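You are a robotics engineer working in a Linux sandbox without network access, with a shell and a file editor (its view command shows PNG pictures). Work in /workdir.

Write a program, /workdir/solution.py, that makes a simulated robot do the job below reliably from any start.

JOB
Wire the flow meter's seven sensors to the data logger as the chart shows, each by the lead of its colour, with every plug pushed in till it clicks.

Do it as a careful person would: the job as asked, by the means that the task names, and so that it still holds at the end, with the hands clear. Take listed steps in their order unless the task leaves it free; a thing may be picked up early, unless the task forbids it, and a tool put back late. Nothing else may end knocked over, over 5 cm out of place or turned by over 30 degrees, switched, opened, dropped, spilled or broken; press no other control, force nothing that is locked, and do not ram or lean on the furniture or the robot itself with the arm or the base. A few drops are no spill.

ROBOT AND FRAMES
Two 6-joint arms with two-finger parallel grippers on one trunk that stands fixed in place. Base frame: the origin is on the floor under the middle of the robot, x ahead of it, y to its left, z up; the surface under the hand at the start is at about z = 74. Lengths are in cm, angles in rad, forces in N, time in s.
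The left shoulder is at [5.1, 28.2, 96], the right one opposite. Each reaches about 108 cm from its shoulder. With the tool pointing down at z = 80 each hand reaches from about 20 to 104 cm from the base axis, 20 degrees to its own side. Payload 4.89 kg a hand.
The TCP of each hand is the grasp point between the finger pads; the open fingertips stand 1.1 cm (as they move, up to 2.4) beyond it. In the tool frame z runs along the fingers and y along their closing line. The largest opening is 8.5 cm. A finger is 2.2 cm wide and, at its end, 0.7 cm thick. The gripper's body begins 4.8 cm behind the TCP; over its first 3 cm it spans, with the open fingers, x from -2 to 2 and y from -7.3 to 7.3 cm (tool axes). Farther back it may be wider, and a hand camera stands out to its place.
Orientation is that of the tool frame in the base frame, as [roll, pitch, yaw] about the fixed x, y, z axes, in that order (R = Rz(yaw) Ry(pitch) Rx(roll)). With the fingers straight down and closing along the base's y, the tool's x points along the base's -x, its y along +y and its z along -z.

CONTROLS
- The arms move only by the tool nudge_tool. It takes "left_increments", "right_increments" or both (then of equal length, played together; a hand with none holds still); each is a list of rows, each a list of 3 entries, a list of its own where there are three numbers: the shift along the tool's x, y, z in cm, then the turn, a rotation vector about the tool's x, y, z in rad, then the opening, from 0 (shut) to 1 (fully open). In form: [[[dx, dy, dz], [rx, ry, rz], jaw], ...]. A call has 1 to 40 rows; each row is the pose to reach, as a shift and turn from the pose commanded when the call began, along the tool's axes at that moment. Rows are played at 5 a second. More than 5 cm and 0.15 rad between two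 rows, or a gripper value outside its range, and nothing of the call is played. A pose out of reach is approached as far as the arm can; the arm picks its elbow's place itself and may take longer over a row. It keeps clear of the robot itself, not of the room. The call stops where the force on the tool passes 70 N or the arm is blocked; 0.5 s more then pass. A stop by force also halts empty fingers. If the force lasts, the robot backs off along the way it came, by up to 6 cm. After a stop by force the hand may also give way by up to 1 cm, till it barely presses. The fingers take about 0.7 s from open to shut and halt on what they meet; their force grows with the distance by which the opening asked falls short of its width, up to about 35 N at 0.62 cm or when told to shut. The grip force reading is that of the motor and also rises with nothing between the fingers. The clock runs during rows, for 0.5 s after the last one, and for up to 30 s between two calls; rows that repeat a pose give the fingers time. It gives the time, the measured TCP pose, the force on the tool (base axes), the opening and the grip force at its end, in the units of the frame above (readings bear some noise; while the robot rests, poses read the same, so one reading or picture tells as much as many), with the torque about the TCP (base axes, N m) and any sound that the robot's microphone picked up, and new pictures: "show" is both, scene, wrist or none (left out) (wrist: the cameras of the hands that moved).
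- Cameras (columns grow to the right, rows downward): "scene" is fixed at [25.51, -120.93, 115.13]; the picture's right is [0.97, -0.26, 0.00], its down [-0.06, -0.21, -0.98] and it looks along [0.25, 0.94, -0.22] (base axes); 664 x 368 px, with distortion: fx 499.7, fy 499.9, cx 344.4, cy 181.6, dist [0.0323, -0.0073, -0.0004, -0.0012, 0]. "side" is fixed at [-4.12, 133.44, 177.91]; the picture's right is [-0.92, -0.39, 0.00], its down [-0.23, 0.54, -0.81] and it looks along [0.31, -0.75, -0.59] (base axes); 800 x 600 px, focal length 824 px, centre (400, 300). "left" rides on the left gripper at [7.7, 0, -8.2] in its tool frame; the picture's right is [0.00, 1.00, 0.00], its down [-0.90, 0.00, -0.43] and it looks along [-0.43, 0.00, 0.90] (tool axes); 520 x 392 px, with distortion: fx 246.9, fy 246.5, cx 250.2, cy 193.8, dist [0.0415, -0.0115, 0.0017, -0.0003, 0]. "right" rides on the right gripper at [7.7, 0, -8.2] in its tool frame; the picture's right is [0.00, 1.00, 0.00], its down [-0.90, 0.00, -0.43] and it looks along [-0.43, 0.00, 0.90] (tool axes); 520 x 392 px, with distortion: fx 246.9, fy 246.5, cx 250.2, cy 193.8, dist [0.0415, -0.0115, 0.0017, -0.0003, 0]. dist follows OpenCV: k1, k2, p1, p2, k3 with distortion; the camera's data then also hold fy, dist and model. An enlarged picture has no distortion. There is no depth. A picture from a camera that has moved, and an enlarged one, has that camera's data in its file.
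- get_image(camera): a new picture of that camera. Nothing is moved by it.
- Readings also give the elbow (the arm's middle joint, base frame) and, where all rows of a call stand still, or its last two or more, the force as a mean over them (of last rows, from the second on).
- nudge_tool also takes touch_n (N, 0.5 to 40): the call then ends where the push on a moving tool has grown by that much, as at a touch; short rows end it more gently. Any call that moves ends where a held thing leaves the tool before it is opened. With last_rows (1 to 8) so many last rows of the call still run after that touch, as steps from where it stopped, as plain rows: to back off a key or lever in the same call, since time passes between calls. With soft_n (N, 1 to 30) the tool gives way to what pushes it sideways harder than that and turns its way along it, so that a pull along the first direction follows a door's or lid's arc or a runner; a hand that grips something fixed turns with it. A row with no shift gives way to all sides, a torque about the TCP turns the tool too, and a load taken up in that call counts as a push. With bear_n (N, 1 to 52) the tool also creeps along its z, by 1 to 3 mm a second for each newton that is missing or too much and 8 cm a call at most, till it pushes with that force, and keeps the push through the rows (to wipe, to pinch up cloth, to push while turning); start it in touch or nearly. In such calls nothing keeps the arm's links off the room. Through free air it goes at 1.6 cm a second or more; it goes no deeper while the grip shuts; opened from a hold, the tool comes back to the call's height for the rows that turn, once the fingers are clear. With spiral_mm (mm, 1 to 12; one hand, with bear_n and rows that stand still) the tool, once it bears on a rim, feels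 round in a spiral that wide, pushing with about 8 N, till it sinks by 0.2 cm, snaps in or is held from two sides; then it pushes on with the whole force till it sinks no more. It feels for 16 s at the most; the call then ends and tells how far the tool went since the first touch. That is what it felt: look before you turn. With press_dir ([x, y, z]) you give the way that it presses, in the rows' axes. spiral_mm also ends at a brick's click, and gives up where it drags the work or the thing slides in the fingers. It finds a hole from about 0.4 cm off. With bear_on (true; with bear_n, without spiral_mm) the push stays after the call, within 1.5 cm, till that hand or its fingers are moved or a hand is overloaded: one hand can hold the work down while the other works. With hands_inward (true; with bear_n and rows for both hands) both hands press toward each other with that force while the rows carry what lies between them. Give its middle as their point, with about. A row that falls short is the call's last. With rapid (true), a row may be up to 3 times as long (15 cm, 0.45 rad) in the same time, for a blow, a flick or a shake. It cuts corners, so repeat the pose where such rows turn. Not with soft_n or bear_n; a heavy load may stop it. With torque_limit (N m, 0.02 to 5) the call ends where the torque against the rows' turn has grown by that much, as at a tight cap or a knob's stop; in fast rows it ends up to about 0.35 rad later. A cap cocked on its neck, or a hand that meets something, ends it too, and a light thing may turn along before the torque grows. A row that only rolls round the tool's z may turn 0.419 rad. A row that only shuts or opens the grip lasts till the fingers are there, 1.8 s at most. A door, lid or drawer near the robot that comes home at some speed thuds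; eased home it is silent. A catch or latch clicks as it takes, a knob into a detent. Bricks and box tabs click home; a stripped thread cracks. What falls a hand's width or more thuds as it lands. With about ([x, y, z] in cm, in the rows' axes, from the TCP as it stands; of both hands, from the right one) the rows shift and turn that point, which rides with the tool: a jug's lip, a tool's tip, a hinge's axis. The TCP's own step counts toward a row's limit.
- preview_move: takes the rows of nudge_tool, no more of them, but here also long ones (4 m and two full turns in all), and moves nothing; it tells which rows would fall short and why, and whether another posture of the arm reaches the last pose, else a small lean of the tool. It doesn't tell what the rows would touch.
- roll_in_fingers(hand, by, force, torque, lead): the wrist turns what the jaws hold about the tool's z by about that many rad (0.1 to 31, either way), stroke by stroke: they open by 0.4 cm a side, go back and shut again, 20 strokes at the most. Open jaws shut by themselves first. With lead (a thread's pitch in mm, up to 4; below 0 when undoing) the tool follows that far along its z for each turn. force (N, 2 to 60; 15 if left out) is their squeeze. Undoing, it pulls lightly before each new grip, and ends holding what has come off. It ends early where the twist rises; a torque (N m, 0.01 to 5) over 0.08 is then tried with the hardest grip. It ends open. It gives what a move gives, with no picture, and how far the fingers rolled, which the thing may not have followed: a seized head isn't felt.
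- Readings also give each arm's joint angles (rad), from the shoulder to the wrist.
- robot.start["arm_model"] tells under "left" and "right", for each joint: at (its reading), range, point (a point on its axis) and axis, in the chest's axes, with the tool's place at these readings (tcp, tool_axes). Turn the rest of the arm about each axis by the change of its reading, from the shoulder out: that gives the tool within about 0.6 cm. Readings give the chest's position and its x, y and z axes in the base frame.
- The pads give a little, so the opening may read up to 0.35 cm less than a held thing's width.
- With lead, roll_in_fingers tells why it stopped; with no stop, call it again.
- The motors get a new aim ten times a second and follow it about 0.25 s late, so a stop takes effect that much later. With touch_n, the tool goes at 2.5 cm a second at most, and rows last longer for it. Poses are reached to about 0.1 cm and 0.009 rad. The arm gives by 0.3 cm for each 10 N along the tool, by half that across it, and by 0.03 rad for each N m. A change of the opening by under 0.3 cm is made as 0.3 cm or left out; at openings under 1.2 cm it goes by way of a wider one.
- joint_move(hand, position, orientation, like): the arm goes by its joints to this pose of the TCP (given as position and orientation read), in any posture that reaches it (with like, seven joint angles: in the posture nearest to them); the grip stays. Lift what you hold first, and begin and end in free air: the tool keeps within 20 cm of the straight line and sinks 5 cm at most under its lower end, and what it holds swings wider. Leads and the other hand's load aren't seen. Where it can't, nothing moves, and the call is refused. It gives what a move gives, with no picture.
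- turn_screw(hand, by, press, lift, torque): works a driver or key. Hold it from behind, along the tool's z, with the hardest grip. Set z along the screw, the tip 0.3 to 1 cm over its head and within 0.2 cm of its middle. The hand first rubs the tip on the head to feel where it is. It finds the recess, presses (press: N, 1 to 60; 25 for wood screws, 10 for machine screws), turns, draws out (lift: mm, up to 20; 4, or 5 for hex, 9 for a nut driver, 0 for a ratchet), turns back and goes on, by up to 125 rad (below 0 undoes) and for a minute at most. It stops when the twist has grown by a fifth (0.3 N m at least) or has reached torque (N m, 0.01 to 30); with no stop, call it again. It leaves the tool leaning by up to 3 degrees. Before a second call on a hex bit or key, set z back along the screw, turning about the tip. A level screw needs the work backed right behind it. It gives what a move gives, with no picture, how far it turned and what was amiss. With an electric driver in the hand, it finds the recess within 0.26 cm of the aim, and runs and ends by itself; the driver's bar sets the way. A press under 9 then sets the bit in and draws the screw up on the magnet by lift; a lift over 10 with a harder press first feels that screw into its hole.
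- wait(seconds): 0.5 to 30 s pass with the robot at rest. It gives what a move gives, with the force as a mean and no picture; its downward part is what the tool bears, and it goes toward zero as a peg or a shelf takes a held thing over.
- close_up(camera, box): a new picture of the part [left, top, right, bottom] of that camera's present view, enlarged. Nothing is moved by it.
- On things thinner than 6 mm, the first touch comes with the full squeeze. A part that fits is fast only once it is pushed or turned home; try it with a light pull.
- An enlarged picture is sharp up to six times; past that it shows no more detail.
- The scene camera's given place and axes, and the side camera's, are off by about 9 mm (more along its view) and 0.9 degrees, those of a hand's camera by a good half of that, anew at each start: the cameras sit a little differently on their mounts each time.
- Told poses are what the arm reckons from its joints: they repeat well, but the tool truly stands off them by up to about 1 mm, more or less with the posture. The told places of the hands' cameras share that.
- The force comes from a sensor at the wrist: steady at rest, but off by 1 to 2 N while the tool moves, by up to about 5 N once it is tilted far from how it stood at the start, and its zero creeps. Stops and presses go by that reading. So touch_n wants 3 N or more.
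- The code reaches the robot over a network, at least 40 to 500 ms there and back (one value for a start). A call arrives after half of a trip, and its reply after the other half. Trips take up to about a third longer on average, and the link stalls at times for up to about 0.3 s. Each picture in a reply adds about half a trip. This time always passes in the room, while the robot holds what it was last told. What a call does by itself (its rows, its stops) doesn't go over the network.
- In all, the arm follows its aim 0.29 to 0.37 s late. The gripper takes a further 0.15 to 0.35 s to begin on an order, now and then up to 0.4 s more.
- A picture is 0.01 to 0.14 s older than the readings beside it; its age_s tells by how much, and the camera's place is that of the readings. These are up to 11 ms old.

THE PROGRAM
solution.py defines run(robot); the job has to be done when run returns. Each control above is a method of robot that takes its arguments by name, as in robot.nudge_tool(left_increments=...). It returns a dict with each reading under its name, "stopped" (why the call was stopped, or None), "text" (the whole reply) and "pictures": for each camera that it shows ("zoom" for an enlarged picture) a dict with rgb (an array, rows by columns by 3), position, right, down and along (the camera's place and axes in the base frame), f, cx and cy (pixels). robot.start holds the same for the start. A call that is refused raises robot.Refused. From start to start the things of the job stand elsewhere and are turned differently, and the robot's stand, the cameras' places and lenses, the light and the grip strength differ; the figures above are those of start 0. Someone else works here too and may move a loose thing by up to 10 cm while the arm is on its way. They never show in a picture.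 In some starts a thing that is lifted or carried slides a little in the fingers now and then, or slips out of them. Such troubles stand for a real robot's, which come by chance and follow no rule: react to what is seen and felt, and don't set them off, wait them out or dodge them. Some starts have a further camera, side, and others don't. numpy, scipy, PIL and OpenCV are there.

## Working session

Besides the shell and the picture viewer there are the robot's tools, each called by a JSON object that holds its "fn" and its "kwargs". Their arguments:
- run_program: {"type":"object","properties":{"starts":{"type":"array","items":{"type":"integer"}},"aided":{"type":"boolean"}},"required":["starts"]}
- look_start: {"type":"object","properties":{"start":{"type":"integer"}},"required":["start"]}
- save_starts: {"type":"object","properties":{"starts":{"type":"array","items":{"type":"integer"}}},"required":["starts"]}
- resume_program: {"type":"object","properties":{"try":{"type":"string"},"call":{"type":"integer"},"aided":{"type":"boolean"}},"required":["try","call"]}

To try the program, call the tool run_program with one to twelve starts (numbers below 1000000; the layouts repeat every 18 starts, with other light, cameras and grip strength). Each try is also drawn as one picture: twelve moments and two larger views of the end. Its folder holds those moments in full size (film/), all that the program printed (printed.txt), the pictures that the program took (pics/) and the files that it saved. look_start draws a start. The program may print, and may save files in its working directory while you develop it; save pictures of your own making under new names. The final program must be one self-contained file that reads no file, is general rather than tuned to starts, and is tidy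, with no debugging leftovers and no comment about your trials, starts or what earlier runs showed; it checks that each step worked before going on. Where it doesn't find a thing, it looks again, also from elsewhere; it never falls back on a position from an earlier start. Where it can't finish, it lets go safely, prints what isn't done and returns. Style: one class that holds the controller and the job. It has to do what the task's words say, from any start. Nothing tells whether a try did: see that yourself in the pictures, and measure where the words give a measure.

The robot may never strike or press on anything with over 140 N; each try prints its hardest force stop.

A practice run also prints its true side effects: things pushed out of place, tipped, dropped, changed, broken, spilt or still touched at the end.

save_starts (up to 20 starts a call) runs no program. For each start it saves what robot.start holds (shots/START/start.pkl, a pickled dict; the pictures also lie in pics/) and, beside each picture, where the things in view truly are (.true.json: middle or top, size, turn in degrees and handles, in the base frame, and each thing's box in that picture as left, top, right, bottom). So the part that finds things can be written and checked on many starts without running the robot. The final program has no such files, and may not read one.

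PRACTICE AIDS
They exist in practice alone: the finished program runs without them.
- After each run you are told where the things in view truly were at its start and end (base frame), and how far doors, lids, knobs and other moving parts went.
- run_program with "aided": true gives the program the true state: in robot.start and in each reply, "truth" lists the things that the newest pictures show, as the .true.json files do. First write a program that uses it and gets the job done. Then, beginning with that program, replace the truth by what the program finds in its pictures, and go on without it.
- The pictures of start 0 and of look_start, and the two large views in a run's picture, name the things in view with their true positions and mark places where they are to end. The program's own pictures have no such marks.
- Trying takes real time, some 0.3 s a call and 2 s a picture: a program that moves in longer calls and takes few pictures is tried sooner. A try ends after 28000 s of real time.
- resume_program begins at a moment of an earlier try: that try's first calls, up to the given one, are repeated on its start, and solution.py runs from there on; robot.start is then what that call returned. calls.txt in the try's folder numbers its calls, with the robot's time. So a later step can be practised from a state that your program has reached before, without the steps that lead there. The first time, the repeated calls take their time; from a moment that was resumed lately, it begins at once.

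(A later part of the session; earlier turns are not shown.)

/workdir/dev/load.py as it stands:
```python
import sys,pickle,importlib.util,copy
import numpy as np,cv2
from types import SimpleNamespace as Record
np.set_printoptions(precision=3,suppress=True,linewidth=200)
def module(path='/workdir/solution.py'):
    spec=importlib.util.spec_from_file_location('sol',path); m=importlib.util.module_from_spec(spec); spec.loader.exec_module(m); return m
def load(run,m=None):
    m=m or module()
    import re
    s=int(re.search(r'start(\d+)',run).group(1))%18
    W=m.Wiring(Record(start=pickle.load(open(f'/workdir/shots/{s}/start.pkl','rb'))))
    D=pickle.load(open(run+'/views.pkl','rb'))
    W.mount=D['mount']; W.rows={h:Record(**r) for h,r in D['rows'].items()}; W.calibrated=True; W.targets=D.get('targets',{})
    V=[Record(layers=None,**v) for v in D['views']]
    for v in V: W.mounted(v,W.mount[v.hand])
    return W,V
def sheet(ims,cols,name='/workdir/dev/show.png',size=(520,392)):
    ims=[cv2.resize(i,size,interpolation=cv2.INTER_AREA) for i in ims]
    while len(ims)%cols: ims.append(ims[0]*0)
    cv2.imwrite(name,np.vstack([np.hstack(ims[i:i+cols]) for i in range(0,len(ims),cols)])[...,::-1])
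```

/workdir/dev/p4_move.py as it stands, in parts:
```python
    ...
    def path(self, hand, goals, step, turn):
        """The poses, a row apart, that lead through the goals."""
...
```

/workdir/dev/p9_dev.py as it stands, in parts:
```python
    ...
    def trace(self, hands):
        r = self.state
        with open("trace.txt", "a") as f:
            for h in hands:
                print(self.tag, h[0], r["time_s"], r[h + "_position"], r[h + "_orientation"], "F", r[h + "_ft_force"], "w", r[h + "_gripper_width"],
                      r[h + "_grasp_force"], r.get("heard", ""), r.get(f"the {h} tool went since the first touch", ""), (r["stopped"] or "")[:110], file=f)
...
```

View /workdir/dev/show.png

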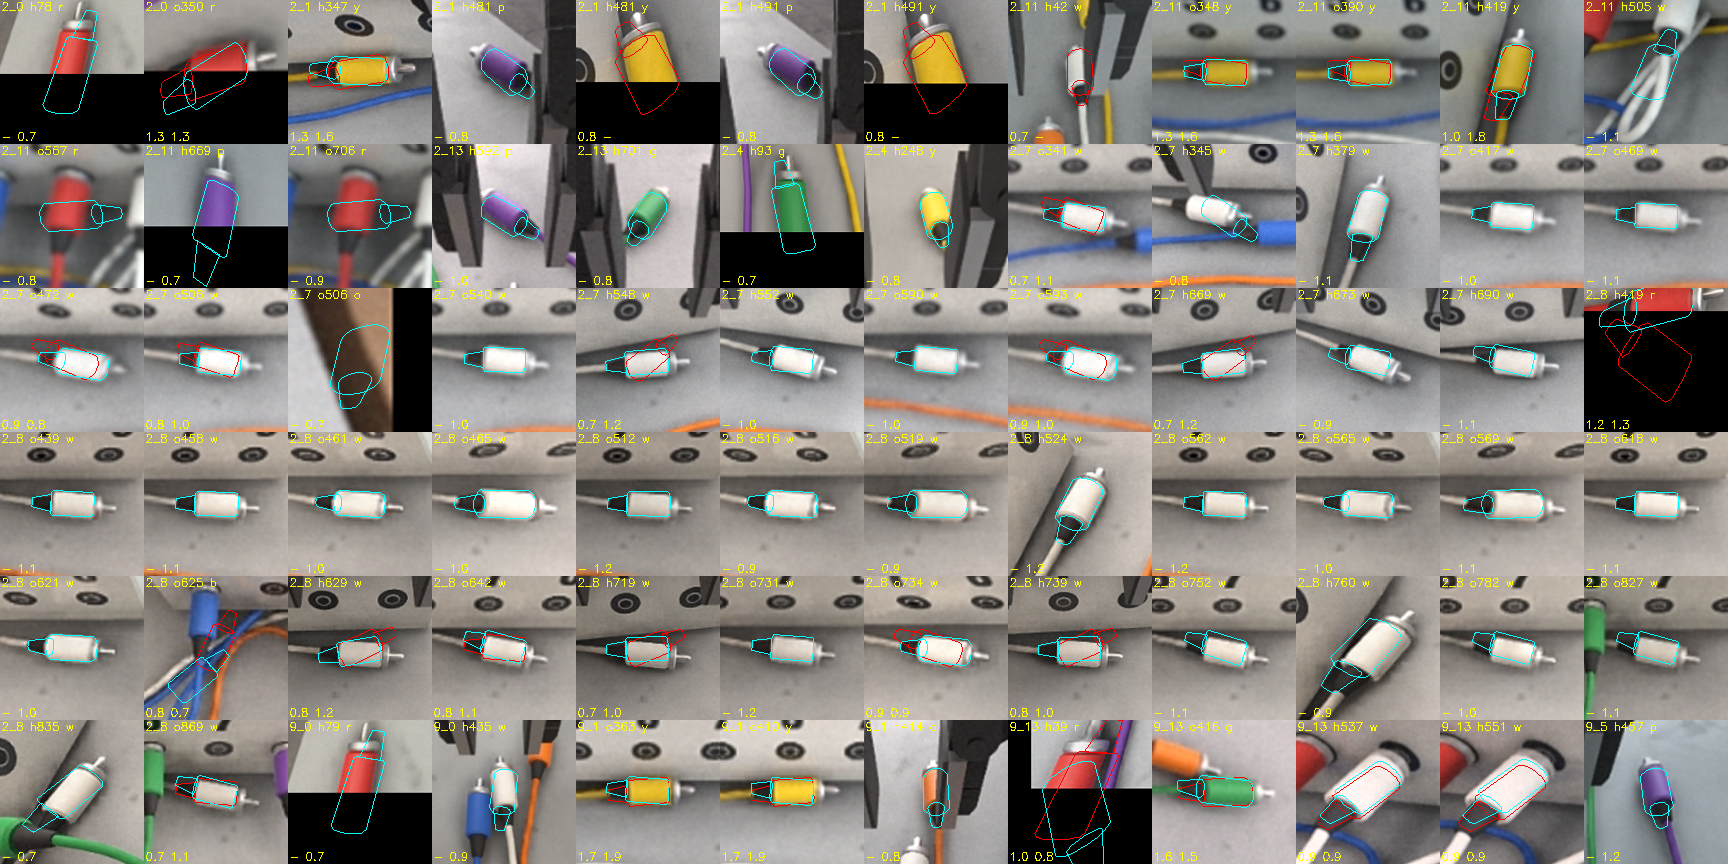

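```bash
cd /workdir/runs/012_start17; ls pics | wc -l; ls pics | tail -50 | grep png | tr '\n' ' '; grep -n "^#" trace.txt | sed -n '/plugs right/,$p' | cut -c1-260 | head -40; sed -n '/take blue.*ends/,$p' trace.txt | awk '$3>440 || $1=="#"' | head -70 | cut -c1-210 | tail -45
```

```text
126
182_left.png 185_left.png 192_zoom.png 203_right.png 205_right.png 212_zoom.png 220_right.png 223_right.png 230_zoom.png 238_right.png 241_right.png 248_right.png 250_right.png 257_right.png 260_right.png 262_right.png 272_right.png 274_right.png 281_zoom.png 289_right.png 291_right.png 298_zoom.png 306_right.png 308_right.png 315_zoom.png 166:# 386.4 plugs right [('o', [-9.3, -25.2], -1.6), ('b', [1.7, -19.0], -1.1), ('p', [-19.2, -13.8], -1.3), ('w', [-7.3, -9.5], -1.2), ('y', [-12.6, -8.3], -1.5), ('r', [-17.4, -4.6], -1.5), ('g', [-4.3, -3.7], -1.5)]
168:# 391.2 take red [] ('full', 0.71, 0.0)
174:# 413.1 held red [-0.13  0.    1.99] [-0.99  0.    0.17] -> [-0.13  0.04  2.02] [-0.99 -0.01  0.16] 0.79
178:# 420.0 pushed red 20 0.1 0.82 True
183:# 427.6 plugs right [('o', [-9.3, -25.2], -1.6), ('b', [1.6, -19.0], -1.1), ('p', [-19.2, -13.8], -1.3), ('w', [-7.3, -9.6], -1.2), ('y', [-12.6, -8.3], -1.5), ('g', [-4.3, -3.8], -1.5)]
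185:# 431.7 take white [] ('shallow', 2.0, 0.0)
191:# 450.8 held white [-0.04  0.    2.28] [-1.    0.    0.08] -> [-0.09  0.06  2.29] [-1.    0.    0.07] 0.85
195:# 462.4 pushed white 20 0.1 0.85 True
200:# 469.6 plugs right [('o', [-9.3, -25.2], -1.6), ('b', [1.6, -18.9], -1.1), ('p', [-19.2, -13.8], -1.3), ('y', [-12.7, -8.3], -1.4), ('g', [-4.3, -3.7], -1.5)]
202:# 474.7 take blue [] ('ends', 5.61, 0.0)
209:# 486.6 plugs right [('o', [-9.3, -25.3], -1.6), ('b', [1.6, -19.0], -1.1), ('p', [-19.2, -13.8], -1.3), ('y', [-12.6, -8.3], -1.5), ('g', [-4.3, -3.8], -1.5)]
211:# 491.5 take blue [] ('ends', 8.55, 0.0)
217:# 500.3 plugs right [('o', [-9.3, -25.2], -1.6), ('b', [1.6, -19.0], -1.1), ('p', [-19.2, -13.8], -1.3), ('y', [-12.6, -8.3], -1.5), ('g', [-4.3, -3.8], -1.5)]
219:# 505.3 take blue [] None
221:# 507.3 plugs right [('o', [-9.3, -25.2], -1.6), ('b', [1.6, -19.0], -1.1), ('p', [-19.2, -13.8], -1.3), ('y', [-12.6, -8.3], -1.4), ('g', [-4.3, -3.7], -1.5)]
223:# 510.3 take green ['yellow', 'orange', 'purple'] ('ends', 4.1, 0.0)
232:# 531.0 plugs right [('o', [-9.3, -25.2], -1.6), ('b', [1.5, -18.9], -1.1), ('p', [-19.2, -13.8], -1.2), ('y', [-12.6, -8.3], -1.4), ('g', [-17.0, -5.7], -1.7)]
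234:# 535.6 take yellow [] ('full', 0.31, 0.0)
240:# 555.9 held yellow [-0.05  0.    1.99] [-0.98  0.    0.18] -> [-0.14  0.03  2.04] [-0.99 -0.01  0.16] 0.9
244:# 562.5 pushed yellow 20 0.1 0.83 True
249:# 570.1 plugs right [('o', [-9.3, -25.2], -1.6), ('b', [1.5, -18.9], -1.1), ('p', [-19.2, -13.8], -1.3), ('g', [-17.7, -5.2], -1.7)]
251:# 574.8 take orange [] ('full', 0.64, 0.0)
257:# 597.2 held orange [-0.11  0.    1.99] [-0.99  0.    0.17] -> [-0.16  0.07  2.03] [-0.99 -0.    0.16] 0.89
261:# 603.7 pushed orange 20 0.1 0.84 True
266:# 610.8 plugs right [('b', [1.5, -19.0], -1.1), ('p', [-19.2, -13.8], -1.3), ('g', [-17.7, -5.3], -1.7)]
268:# 615.8 take green [] ('full', 0.19, 0.0)
shift r 523.4 [55.3, -25.25, 78.78] [3.138, 0.097, -3.0] F [-0.7, 0.3, -0.1] w 3.0 32.9   
shift r 525.4 [55.33, -25.24, 77.44] [3.138, 0.097, -3.0] F [0.1, 0.8, 0.9] w 3.0 32.8   stopped in row 5 (right hand): the force on the tool changed by as much as was asked; the commanded pose now l
shift r 527.1 [55.33, -25.24, 77.44] [3.138, 0.097, -3.0] F [-0.2, 1.1, 0.4] w 4.99 0.1   
shift r 529.1 [55.19, -25.27, 83.49] [3.138, 0.097, -3.0] F [-0.4, 1.4, 0.3] w 4.99 0.0   
over r 531.0 [63.92, -27.4, 94.99] [-3.138, -0.098, 3.14] F [-0.4, 1.0, -0.1] w 8.47 0.0   
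# 531.0 plugs right [('o', [-9.3, -25.2], -1.6), ('b', [1.5, -18.9], -1.1), ('p', [-19.2, -13.8], -1.2), ('y', [-12.6, -8.3], -1.4), ('g', [-17.0, -5.7], -1.7)]
hover r 535.6 [59.9, -27.13, 82.41] [3.141, 0.167, 1.694] F [-1.0, 0.8, -0.3] w 2.23 0.1   
# 535.6 take yellow [] ('full', 0.31, 0.0)
pick r 537.7 [59.73, -27.28, 79.44] [-3.14, 0.166, 1.694] F [-1.3, 0.7, 0.3] w 2.23 0.0   
pick r 540.5 [59.78, -27.28, 76.68] [3.14, 0.176, 1.684] F [-1.0, 0.9, 0.3] w 2.23 0.0   
pick r 542.0 [59.79, -27.28, 76.7] [3.14, 0.176, 1.684] F [-1.4, 0.7, 0.4] w 1.4 33.4   
carry r 550.8 [66.77, -20.17, 83.87] [-3.142, 0.176, 2.564] F [-0.3, 0.9, -0.1] w 1.4 32.2   
carry r 555.9 [68.0, -17.44, 79.75] [3.141, 0.176, 3.133] F [-0.5, 1.1, 0.2] w 1.4 32.3   
# 555.9 held yellow [-0.05  0.    1.99] [-0.98  0.    0.18] -> [-0.14  0.03  2.04] [-0.99 -0.01  0.16] 0.9
push r 557.8 [68.77, -17.43, 79.62] [3.14, 0.167, -3.133] F [-0.9, 0.5, -0.4] w 1.4 32.8   
push r 560.2 [69.61, -17.49, 79.66] [3.14, 0.164, 3.141] F [0.2, 0.8, -0.4] w 1.4 32.7   stopped in row 9 (right hand): the force on the tool changed by as much as was asked; the commanded pose now l
push r 562.5 [70.29, -17.48, 79.67] [-3.14, 0.148, 3.142] F [-20.8, -2.5, 4.7] w 1.4 32.9 snap  
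# 562.5 pushed yellow 20 0.1 0.83 True
push r 564.7 [70.27, -17.48, 79.65] [-3.142, 0.157, 3.14] F [-3.5, -1.5, -0.8] w 1.4 32.6   
push r 566.6 [70.27, -17.48, 79.65] [-3.142, 0.157, 3.14] F [0.1, 0.8, -0.1] w 2.28 0.1   
push r 568.2 [70.09, -17.43, 83.48] [-3.138, 0.166, 3.14] F [0.0, 0.6, -0.7] w 2.28 0.1   
over r 570.1 [64.07, -27.44, 94.98] [3.133, -0.101, -3.14] F [-0.4, 0.8, -0.6] w 8.52 0.0   
# 570.1 plugs right [('o', [-9.3, -25.2], -1.6), ('b', [1.5, -18.9], -1.1), ('p', [-19.2, -13.8], -1.3), ('g', [-17.7, -5.2], -1.7)]
hover r 574.8 [63.25, -44.28, 82.55] [-3.14, 0.178, 1.543] F [-1.3, 0.9, 0.0] w 2.21 0.0   
# 574.8 take orange [] ('full', 0.64, 0.0)
pick r 576.6 [63.23, -44.2, 79.37] [3.14, 0.169, 1.534] F [-1.3, 1.6, 0.1] w 2.21 0.0   
pick r 579.3 [63.17, -44.2, 76.69] [3.14, 0.169, 1.534] F [-0.9, 1.4, 0.2] w 2.21 0.0   
pick r 580.7 [63.16, -44.2, 76.69] [3.14, 0.169, 1.534] F [-1.1, 1.3, 0.2] w 1.4 32.6   
carry r 589.5 [66.71, -34.42, 84.66] [-3.141, 0.17, 2.079] F [-0.7, 0.7, -0.1] w 1.4 33.3   
carry r 597.2 [67.95, -21.36, 79.7] [-3.14, 0.171, -3.136] F [-0.7, 0.6, -0.4] w 1.4 32.7   
# 597.2 held orange [-0.11  0.    1.99] [-0.99  0.    0.17] -> [-0.16  0.07  2.03] [-0.99 -0.    0.16] 0.89
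push r 599.0 [68.67, -21.38, 79.72] [3.138, 0.157, 3.137] F [-1.1, 0.5, -0.2] w 1.4 32.8   
push r 601.5 [69.59, -21.4, 79.7] [3.14, 0.152, -3.14] F [0.1, 0.5, -0.2] w 1.4 32.9   stopped in row 9 (right hand): the force on the tool changed by as much as was asked; the commanded pose now l
push r 603.7 [70.29, -21.4, 79.68] [3.14, 0.143, -3.138] F [-19.6, -0.1, 1.1] w 1.4 32.8 snap  
# 603.7 pushed orange 20 0.1 0.84 True
push r 606.0 [70.27, -21.4, 79.65] [3.14, 0.154, -3.14] F [-1.2, 0.8, -3.8] w 1.4 32.6   
push r 607.2 [70.27, -21.42, 79.77] [3.14, 0.154, -3.14] F [-0.9, 0.5, -0.5] w 2.28 0.1   
push r 608.9 [70.09, -21.36, 83.38] [3.14, 0.154, -3.14] F [0.0, 0.9, -0.1] w 2.28 0.0   
over r 610.8 [63.92, -27.4, 95.04] [3.141, -0.096, -3.14] F [-0.3, 0.7, -0.1] w 8.52 0.1   
# 610.8 plugs right [('b', [1.5, -19.0], -1.1), ('p', [-19.2, -13.8], -1.3), ('g', [-17.7, -5.3], -1.7)]
hover r 615.8 [54.83, -24.27, 82.4] [3.14, 0.176, 1.416] F [-1.0, 1.6, -0.5] w 2.16 0.0   
# 615.8 take green [] ('full', 0.19, 0.0)
pick r 617.9 [54.72, -24.23, 79.39] [3.142, 0.166, 1.466] F [-1.1, 0.8, -0.1] w 2.16 0.0   
pick r 620.6 [54.74, -24.23, 76.72] [3.142, 0.166, 1.466] F [-1.5, 1.2, 0.8] w 2.16 0.0   
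pick r 622.0 [54.73, -24.23, 76.72] [-3.141, 0.166, 1.475] F [-0.7, 1.0, 0.4] w 1.4 33.1   
```

```bash
cd /workdir/runs/012_start17; sed -n 200,222p trace.txt | cut -c1-220; cd /workdir/dev; python3 - <<'E'
from load import *
import glob
P='/workdir/runs/012_start17/pics/'
ims=[cv2.imread(P+f'{n}_right.png')[::-1,::-1,::-1].copy() for n in (203,241,250,257,260,262)]
sheet(ims,3,size=(580,437))
E
cat /workdir/shots/17/*.true.json 2>/dev/null | head -0; ls /workdir/shots/17 /workdir/shots/17/pics
```

```text
# 469.6 plugs right [('o', [-9.3, -25.2], -1.6), ('b', [1.6, -18.9], -1.1), ('p', [-19.2, -13.8], -1.3), ('y', [-12.7, -8.3], -1.4), ('g', [-4.3, -3.7], -1.5)]
hover r 474.7 [73.54, -38.92, 82.46] [-3.141, 0.101, -2.354] F [0.3, 1.0, -0.1] w 5.04 0.1   
# 474.7 take blue [] ('ends', 5.61, 0.0)
pick r 476.6 [73.19, -38.6, 79.44] [3.14, 0.101, -2.434] F [-0.5, 1.0, 0.1] w 5.04 0.0   
pick r 478.9 [73.15, -38.63, 77.91] [3.14, 0.101, -2.443] F [-0.4, 0.2, 0.2] w 5.04 0.1   stopped in row 8 (right hand): the force on the tool changed by as much as was asked; the commanded pose now l
pick r 480.8 [73.13, -38.56, 78.02] [-3.14, 0.094, -2.442] F [-1.4, 0.5, 3.3] w 0.0 23.9   
pick r 482.4 [73.14, -38.69, 77.87] [3.14, 0.096, -2.438] F [-1.7, -1.5, 0.4] w 4.96 0.1   
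pick r 484.3 [73.04, -38.68, 83.5] [-3.141, 0.094, -2.442] F [-0.4, 1.0, 0.1] w 4.96 0.1   
over r 486.6 [64.0, -27.47, 94.95] [3.14, -0.096, -3.14] F [0.0, 1.0, -0.2] w 8.52 0.0   
# 486.6 plugs right [('o', [-9.3, -25.3], -1.6), ('b', [1.6, -19.0], -1.1), ('p', [-19.2, -13.8], -1.3), ('y', [-12.6, -8.3], -1.5), ('g', [-4.3, -3.8], -1.5)]
hover r 491.5 [73.36, -38.87, 82.44] [3.14, 0.103, -2.398] F [0.3, 0.6, 0.9] w 5.04 0.0   
# 491.5 take blue [] ('ends', 8.55, 0.0)
pick r 493.4 [73.09, -38.67, 79.46] [3.14, 0.098, -2.471] F [-4.3, -0.4, 2.4] w 5.08 0.9   
pick r 495.3 [73.04, -38.63, 78.47] [-3.141, 0.098, -2.471] F [-1.2, 0.6, -0.5] w 5.04 0.2   stopped in row 6 (right hand): the force on the tool changed by as much as was asked; the commanded pose now l
pick r 496.4 [73.08, -38.67, 78.48] [-3.14, 0.099, -2.47] F [-2.7, 0.3, -0.4] w 5.04 0.4   
pick r 498.2 [73.05, -38.76, 83.4] [-3.142, 0.098, -2.471] F [0.2, 1.0, -0.1] w 5.04 0.1   
over r 500.3 [63.97, -27.23, 94.99] [-3.138, -0.096, 3.133] F [-0.8, 0.5, 0.0] w 8.52 0.1   
# 500.3 plugs right [('o', [-9.3, -25.2], -1.6), ('b', [1.6, -19.0], -1.1), ('p', [-19.2, -13.8], -1.3), ('y', [-12.6, -8.3], -1.5), ('g', [-4.3, -3.8], -1.5)]
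hover r 505.3 [73.54, -38.88, 84.45] [3.128, 0.099, -2.389] F [-0.2, 0.0, 3.9] w 5.04 0.9   stopped in row 10 (right hand): the force on the tool passed its limit at 70 N (the readings are from after th
# 505.3 take blue [] None
over r 507.3 [63.96, -27.38, 94.87] [-3.135, -0.098, 3.138] F [-0.5, 1.1, -0.5] w 8.52 0.1   
# 507.3 plugs right [('o', [-9.3, -25.2], -1.6), ('b', [1.6, -19.0], -1.1), ('p', [-19.2, -13.8], -1.3), ('y', [-12.6, -8.3], -1.4), ('g', [-4.3, -3.7], -1.5)]
hover r 510.3 [68.0, -23.06, 82.53] [3.14, 0.094, -3.049] F [-0.4, 0.5, 0.0] w 5.04 0.0   
/workdir/shots/17:
pics
start.pkl

/workdir/shots/17/pics:
000_left.json
000_left.png
000_left.true.json
000_right.json
000_right.png
000_right.true.json
000_scene.json
000_scene.png
000_scene.true.json
000_side.json
000_side.png
000_side.true.json
```

View /workdir/dev/show.png

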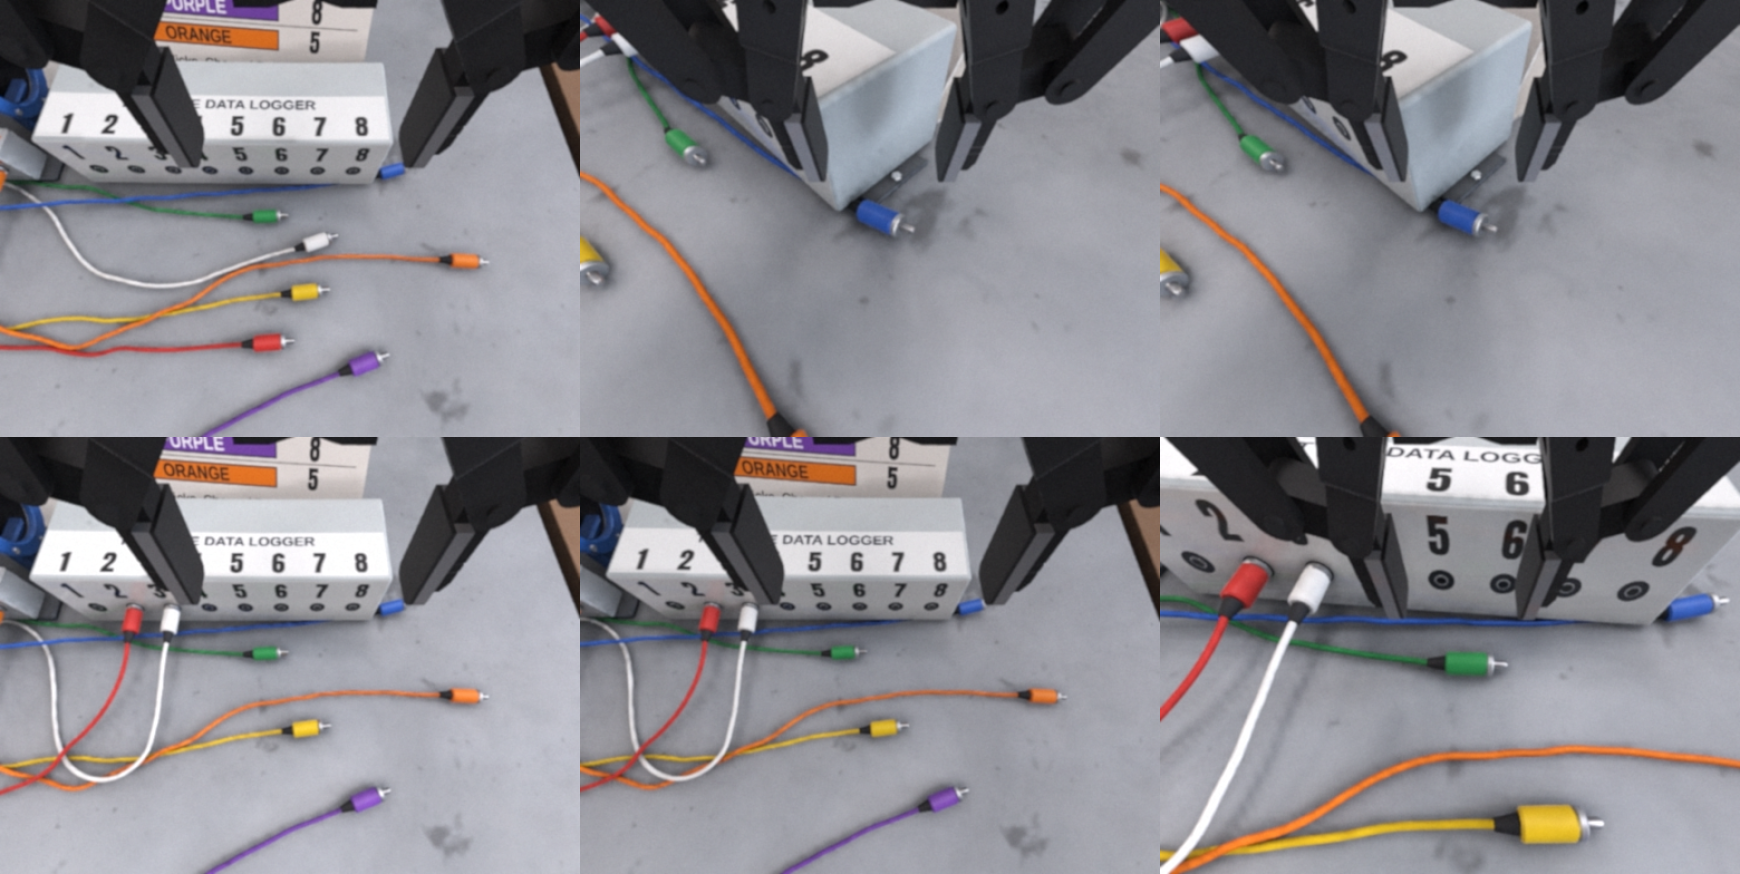

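```bash
cd /workdir/runs; python3 - <<'E'
import glob,re
for r in sorted(glob.glob('00[7-9]_*')+glob.glob('01*')):
    L=open(r+'/trace.txt').read().split('\n')
    for i,l in enumerate(L):
        if l.startswith('#') and 'take' in l and 'ends' in l:
            P=[x for x in L[i+1:i+8] if x.startswith(('pick','shift'))]
            def f(x):
                m=re.match(r'(\w+) \w ([\d.]+) \[(.*?)\] \[(.*?)\] F \[(.*?)\] w ([\d.-]+) ([\d.-]+)(.*)',x)
                return f"z{m[3].split(',')[2]} F[{m[5]}] w{m[6]}{' STOP70' if 'limit' in m[8] else ' touch' if 'stopped' in m[8] else ''}", m[4].split(',')[1]
            print(r,l.split()[1],l.split()[3],l.split('(')[-1],'lean',f(P[1])[1],'|',' | '.join(f(x)[0] for x in P[1:4]))
E
```

```text
008_start1 990.7 white 'ends', 4.1) lean  0.105 | z 77.14 F[0.4, 0.5, 0.6] w5.0 | z 77.47 F[0.4, -1.4, 7.6] w3.0
008_start1 1750.7 blue 'ends', 4.1) lean  0.098 | z 77.09 F[0.0, -0.4, 1.5] w5.0 | z 77.44 F[0.5, 0.2, 9.6] w3.0
009_start0 358.3 blue 'ends', 4.1) lean  0.103 | z 77.49 F[-0.1, 0.0, 1.6] w5.04 touch | z 77.8 F[-0.2, 2.4, 6.1] w0.0 | z 77.79 F[-0.4, -0.2, 0.0] w5.04
009_start0 413.0 blue 'ends', 4.1) lean  0.101 | z 77.33 F[0.1, -0.1, 0.7] w5.0 | z 77.38 F[-0.6, -0.4, 0.8] w3.08 | z 78.95 F[0.0, 7.9, -0.2] w3.08 touch
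009_start1 194.8 blue 'ends', 4.1) lean  0.096 | z 77.41 F[0.3, 0.2, -0.1] w5.0 | z 77.44 F[0.0, -0.2, 0.9] w3.0 | z 78.86 F[0.5, 0.4, 0.0] w3.0
009_start1 301.6 blue 'ends', 4.1) lean  0.101 | z 77.33 F[-0.5, 0.6, 1.0] w5.0 | z 77.45 F[-0.4, 0.9, 3.4] w3.0 | z 78.76 F[0.0, 9.9, 0.8] w3.0 touch
009_start1 455.6 yellow 'ends', 5.3) lean  0.246 | z 77.44 F[0.0, 0.5, 0.8] w5.0 | z 77.45 F[-0.2, 0.7, 1.1] w2.96 | z 78.85 F[-0.1, 0.2, 0.1] w2.96
009_start13 225.0 blue 'ends', 4.1) lean  0.098 | z 77.4 F[0.5, 0.4, 0.4] w5.01 | z 77.43 F[0.3, 0.3, 1.4] w3.0 | z 78.87 F[0.2, 0.2, 0.1] w3.0
009_start13 418.4 blue 'ends', 4.1) lean  0.103 | z 77.3 F[0.3, 0.4, 0.9] w5.04 | z 77.32 F[0.2, 0.4, 0.3] w3.08 | z 78.93 F[0.3, 1.8, 0.0] w3.08
009_start13 536.8 yellow 'ends', 4.7) lean  0.253 | z 77.48 F[0.3, 0.5, 0.8] w5.01 | z 77.73 F[-0.2, 1.9, 4.4] w0.0 | z 77.72 F[-0.2, 0.2, 0.4] w5.04
009_start13 551.0 yellow 'ends', 5.0) lean  0.25 | z 77.45 F[-0.3, 0.0, 0.9] w5.04 | z 77.67 F[-0.7, 2.5, 5.6] w0.0 | z 77.67 F[0.1, 0.1, 0.7] w5.04
009_start5 320.6 blue 'ends', 4.1) lean  0.1 | z 77.36 F[0.3, -0.2, 0.2] w5.04 | z 77.37 F[-0.3, -0.2, 0.3] w3.04 | z 78.99 F[0.7, 8.0, 0.0] w3.04 touchTraceback (most recent call last):
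  File "<stdin>", line 3, in <module>
FileNotFoundError: [Errno 2] No such file or directory: '010_start13/trace.txt'
```

```bash
cd /workdir/runs; cat > ../dev/ends.py <<'E'
import glob,re,sys,os
for r in sorted(glob.glob('/workdir/runs/'+sys.argv[1]+'*')):
    if not os.path.exists(r+'/trace.txt'): continue
    L=open(r+'/trace.txt').read().split('\n')
    for i,l in enumerate(L):
        if l.startswith('#') and ' take ' in l and (sys.argv[2] if len(sys.argv)>2 else 'ends') in l:
            P=[]
            for x in L[i+1:i+9]:
                if x.startswith(('pick','shift')): P.append(x)
                elif not x.startswith('#'): break
            def f(x):
                m=re.match(r'(\w+) \w ([\d.]+) \[(.*?)\] \[(.*?)\] F \[(.*?)\] w ([\d.-]+) ([\d.-]+)(.*)',x)
                return f"{m[1][0]} z{m[3].split(',')[2]} F{m[5].split(',')[2]} w{m[6]}{' STOP70' if 'limit' in m[8] else ' touch' if 'stopped' in m[8] else ''}", m[4].split(',')[1]
            print(r[14:],l.split()[1],l.split()[3],l.split('(')[-1],'lean',f(P[1])[1],'|',' | '.join(f(x)[0] for x in P[:5]))
E
python3 ../dev/ends.py 012
```

```text
012_start0 393.1 blue 'ends', 5.37, 0.0) lean  0.1 | p z 79.38 F 0.8 w5.04 | p z 77.28 F 0.5 w5.04 | p z 77.37 F 2.7 w3.04 | s z 78.75 F 0.6 w3.04 | s z 78.95 F 0.3 w3.04
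012_start1 193.4 blue 'ends', 4.1, 0.0) lean  0.107 | p z 79.4 F 0.3 w5.04 | p z 77.19 F 0.3 w5.04 | p z 77.26 F 1.9 w3.84 STOP70 | s z 78.91 F -0.4 w0.0 | s z 77.15 F 0.2 w0.0
012_start1 211.6 blue 'ends', 4.1, 0.0) lean  0.1 | p z 79.48 F 0.0 w5.04 | p z 77.22 F -0.2 w5.04 | p z 77.44 F 5.1 w3.0 | s z 78.72 F 0.0 w3.0 | s z 77.4 F 0.8 w3.0 touch
012_start1 347.1 blue 'ends', 4.1, 0.0) lean  0.105 | p z 79.48 F 0.7 w5.04 | p z 77.28 F 0.1 w5.04 | p z 77.45 F 5.2 w3.0 | s z 78.71 F 0.8 w3.0 | s z 77.44 F 0.4 w3.0 touch
012_start1 528.9 yellow 'ends', 4.7, 0.0) lean  0.1 | p z 79.34 F 1.4 w5.04 | p z 77.29 F 1.0 w5.04 | p z 77.4 F 4.0 w3.0 | s z 78.75 F 0.2 w3.0 | s z 77.4 F 1.9 w3.0 touch
012_start11 207.1 blue 'ends', 4.38, 0.0) lean  0.171 | p z 79.4 F 0.9 w4.99 | p z 77.18 F 0.6 w4.99 | p z 77.38 F 4.3 w3.04 | s z 78.73 F 0.3 w3.04 | s z 77.36 F 0.8 w3.04 touch
012_start11 393.4 blue 'ends', 4.1, 0.0) lean  0.098 | p z 79.45 F 0.0 w5.04 | p z 77.18 F -0.1 w5.04 | p z 77.4 F 3.4 w3.07 | s z 78.77 F -0.7 w3.07 | s z 77.39 F 0.6 w3.07 touch
012_start11 504.6 yellow 'ends', 4.68, 0.0) lean  0.167 | p z 79.36 F 0.4 w4.99 | p z 77.19 F 0.0 w4.99 | p z 77.32 F 2.7 w3.07 | s z 78.72 F -0.3 w3.07 | s z 77.32 F 0.6 w3.07 touch
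012_start13 222.4 blue 'ends', 4.1, 0.0) lean  0.101 | p z 79.47 F 1.1 w5.01 | p z 77.2 F -0.6 w5.01 | p z 77.42 F 4.1 w3.0 | s z 78.73 F 0.2 w3.0 | s z 77.4 F 0.6 w3.0 touch
012_start13 417.9 blue 'ends', 4.1, 0.0) lean  0.101 | p z 79.47 F 0.8 w5.04 | p z 77.19 F 0.6 w5.04 | p z 77.33 F 3.6 w3.08 | s z 78.78 F 0.0 w3.08 | s z 77.37 F 0.7 w3.08 touch
012_start13 562.7 yellow 'ends', 4.68, 0.0) lean  0.171 | p z 79.38 F 0.7 w5.04 | p z 77.17 F 0.7 w5.04 | p z 77.28 F 3.3 w3.04 | s z 78.77 F 0.5 w3.04 | s z 77.27 F 0.9 w3.04 touch
012_start14 205.2 blue 'ends', 4.1, 0.0) lean  0.103 | p z 79.42 F -0.2 w5.03 | p z 77.22 F 0.1 w5.03 | p z 77.43 F 3.9 w2.99 | s z 78.79 F -0.8 w2.99 | s z 77.43 F 0.5 w2.99 touch
012_start17 474.7 blue 'ends', 5.61, 0.0) lean  0.101 | p z 79.44 F 0.1 w5.04 | p z 77.91 F 0.2 w5.04 touch | p z 78.02 F 3.3 w0.0 | p z 77.87 F 0.4 w4.96 | p z 83.5 F 0.1 w4.96
012_start17 491.5 blue 'ends', 8.55, 0.0) lean  0.098 | p z 79.46 F 2.4 w5.08 | p z 78.47 F -0.5 w5.04 touch | p z 78.48 F -0.4 w5.04 | p z 83.4 F -0.1 w5.04
012_start17 510.3 green 'ends', 4.1, 0.0) lean  0.103 | p z 79.38 F 0.8 w5.04 | p z 77.28 F 0.5 w5.04 | p z 77.44 F 5.1 w3.0 | s z 78.78 F -0.1 w3.0 | s z 77.44 F 0.9 w3.0 touch
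012_start2 218.6 blue 'ends', 4.1, 0.0) lean  0.099 | p z 79.37 F 0.6 w5.0 | p z 77.26 F 0.9 w5.0 | p z 77.4 F 3.7 w2.99 | s z 78.81 F 0.1 w2.99 | s z 77.4 F 1.2 w2.99 touch
012_start3 233.2 blue 'ends', 4.1, 0.0) lean  0.099 | p z 79.47 F 0.4 w4.99 | p z 77.26 F 0.2 w4.99 | p z 77.38 F 3.2 w3.04 | s z 78.8 F 0.4 w3.04 | s z 77.38 F 0.6 w3.04 touch
012_start4 186.7 blue 'ends', 4.1, 0.0) lean  0.1 | p z 79.4 F 0.5 w5.04 | p z 77.23 F 0.4 w5.04 | p z 77.41 F 4.6 w3.0 | s z 78.78 F -0.7 w3.0 | s z 77.42 F 1.0 w3.0 touch
012_start4 472.3 blue 'ends', 4.7, 0.0) lean  0.091 | p z 79.42 F 0.2 w5.01 | p z 77.28 F 0.2 w5.01 | p z 77.38 F 2.2 w3.04 | s z 78.77 F -0.3 w3.04 | s z 77.37 F 0.5 w3.04 touch
012_start4 547.9 yellow 'ends', 4.1, 0.0) lean  0.1 | p z 79.38 F -0.1 w5.04 | p z 77.24 F 0.6 w5.04 | p z 77.43 F 2.2 w3.0 | s z 78.76 F -0.7 w3.0 | s z 77.41 F 1.6 w3.0 touch
012_start7 206.6 blue 'ends', 4.1, 0.0) lean  0.1 | p z 79.36 F 0.7 w5.0 | p z 77.27 F 1.4 w5.0 | p z 77.49 F 5.0 w3.01 | s z 78.77 F 0.4 w3.01 | s z 77.5 F 1.3 w3.01 touch
012_start7 345.1 blue 'ends', 5.52, 0.0) lean  0.098 | p z 79.44 F 0.3 w5.0 | p z 77.2 F -0.6 w5.0 | p z 77.4 F 3.5 w3.01 | s z 78.76 F -0.2 w3.01 | s z 77.38 F 0.0 w3.01 touch
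012_start7 673.1 white 'ends', 6.15, 0.0) lean  0.253 | p z 79.39 F 0.5 w5.0 | p z 77.09 F 0.4 w5.0 | p z 77.62 F 10.3 w0.0 | p z 77.58 F 0.2 w5.04 | p z 82.88 F -0.2 w5.04
012_start7 689.8 white 'ends', 8.6, 0.0) lean  0.098 | p z 79.48 F 0.3 w5.04 | p z 77.25 F 0.2 w5.04 | p z 77.44 F 4.8 w3.08 | s z 78.72 F -0.2 w3.08 | s z 77.4 F 1.0 w3.08 touch
012_start8 139.4 blue 'ends', 6.15, 0.0) lean  0.246 | p z 79.35 F 0.9 w5.04 | p z 77.08 F 1.7 w5.04 | p z 77.18 F 3.0 w3.0 | s z 78.84 F 0.0 w3.0 | s z 77.19 F 1.2 w3.0 touch
012_start8 418.8 blue 'ends', 4.1, 0.0) lean  0.103 | p z 79.48 F 0.1 w5.0 | p z 77.2 F 0.3 w5.04 | p z 77.46 F 4.7 w3.04 | s z 78.71 F -0.5 w3.04 | s z 77.43 F 0.3 w3.04 touch
012_start8 629.1 white 'ends', 5.88, 0.0) lean  0.171 | p z 79.36 F 0.2 w5.0 | p z 77.12 F 0.3 w5.0 | p z 77.9 F 1.1 w0.0 touch | p z 77.8 F -0.1 w5.0 | p z 83.49 F -0.9 w5.0
012_start8 651.5 red 'ends', 7.73, 0.0) lean  0.101 | p z 79.44 F 0.2 w4.96 | p z 77.2 F 0.6 w4.96 | p z 77.4 F 5.0 w3.0 | s z 78.74 F -0.2 w3.0 | s z 77.38 F 1.0 w3.0 touch
012_start8 718.7 white 'ends', 8.55, 0.0) lean  0.103 | p z 79.4 F 0.2 w5.04 | p z 77.22 F 0.4 w5.04 | p z 77.84 F 0.8 w0.0 touch | p z 77.82 F -0.2 w5.0 | p z 83.48 F -0.5 w5.0
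012_start8 739.3 white 'ends', 11.83, 0.0) lean  0.172 | p z 79.43 F 0.0 w5.0 | p z 77.18 F 0.1 w5.0 | p z 77.81 F 13.0 w0.0 | p z 77.76 F 0.1 w5.0 | p z 82.82 F -1.0 w5.0
```

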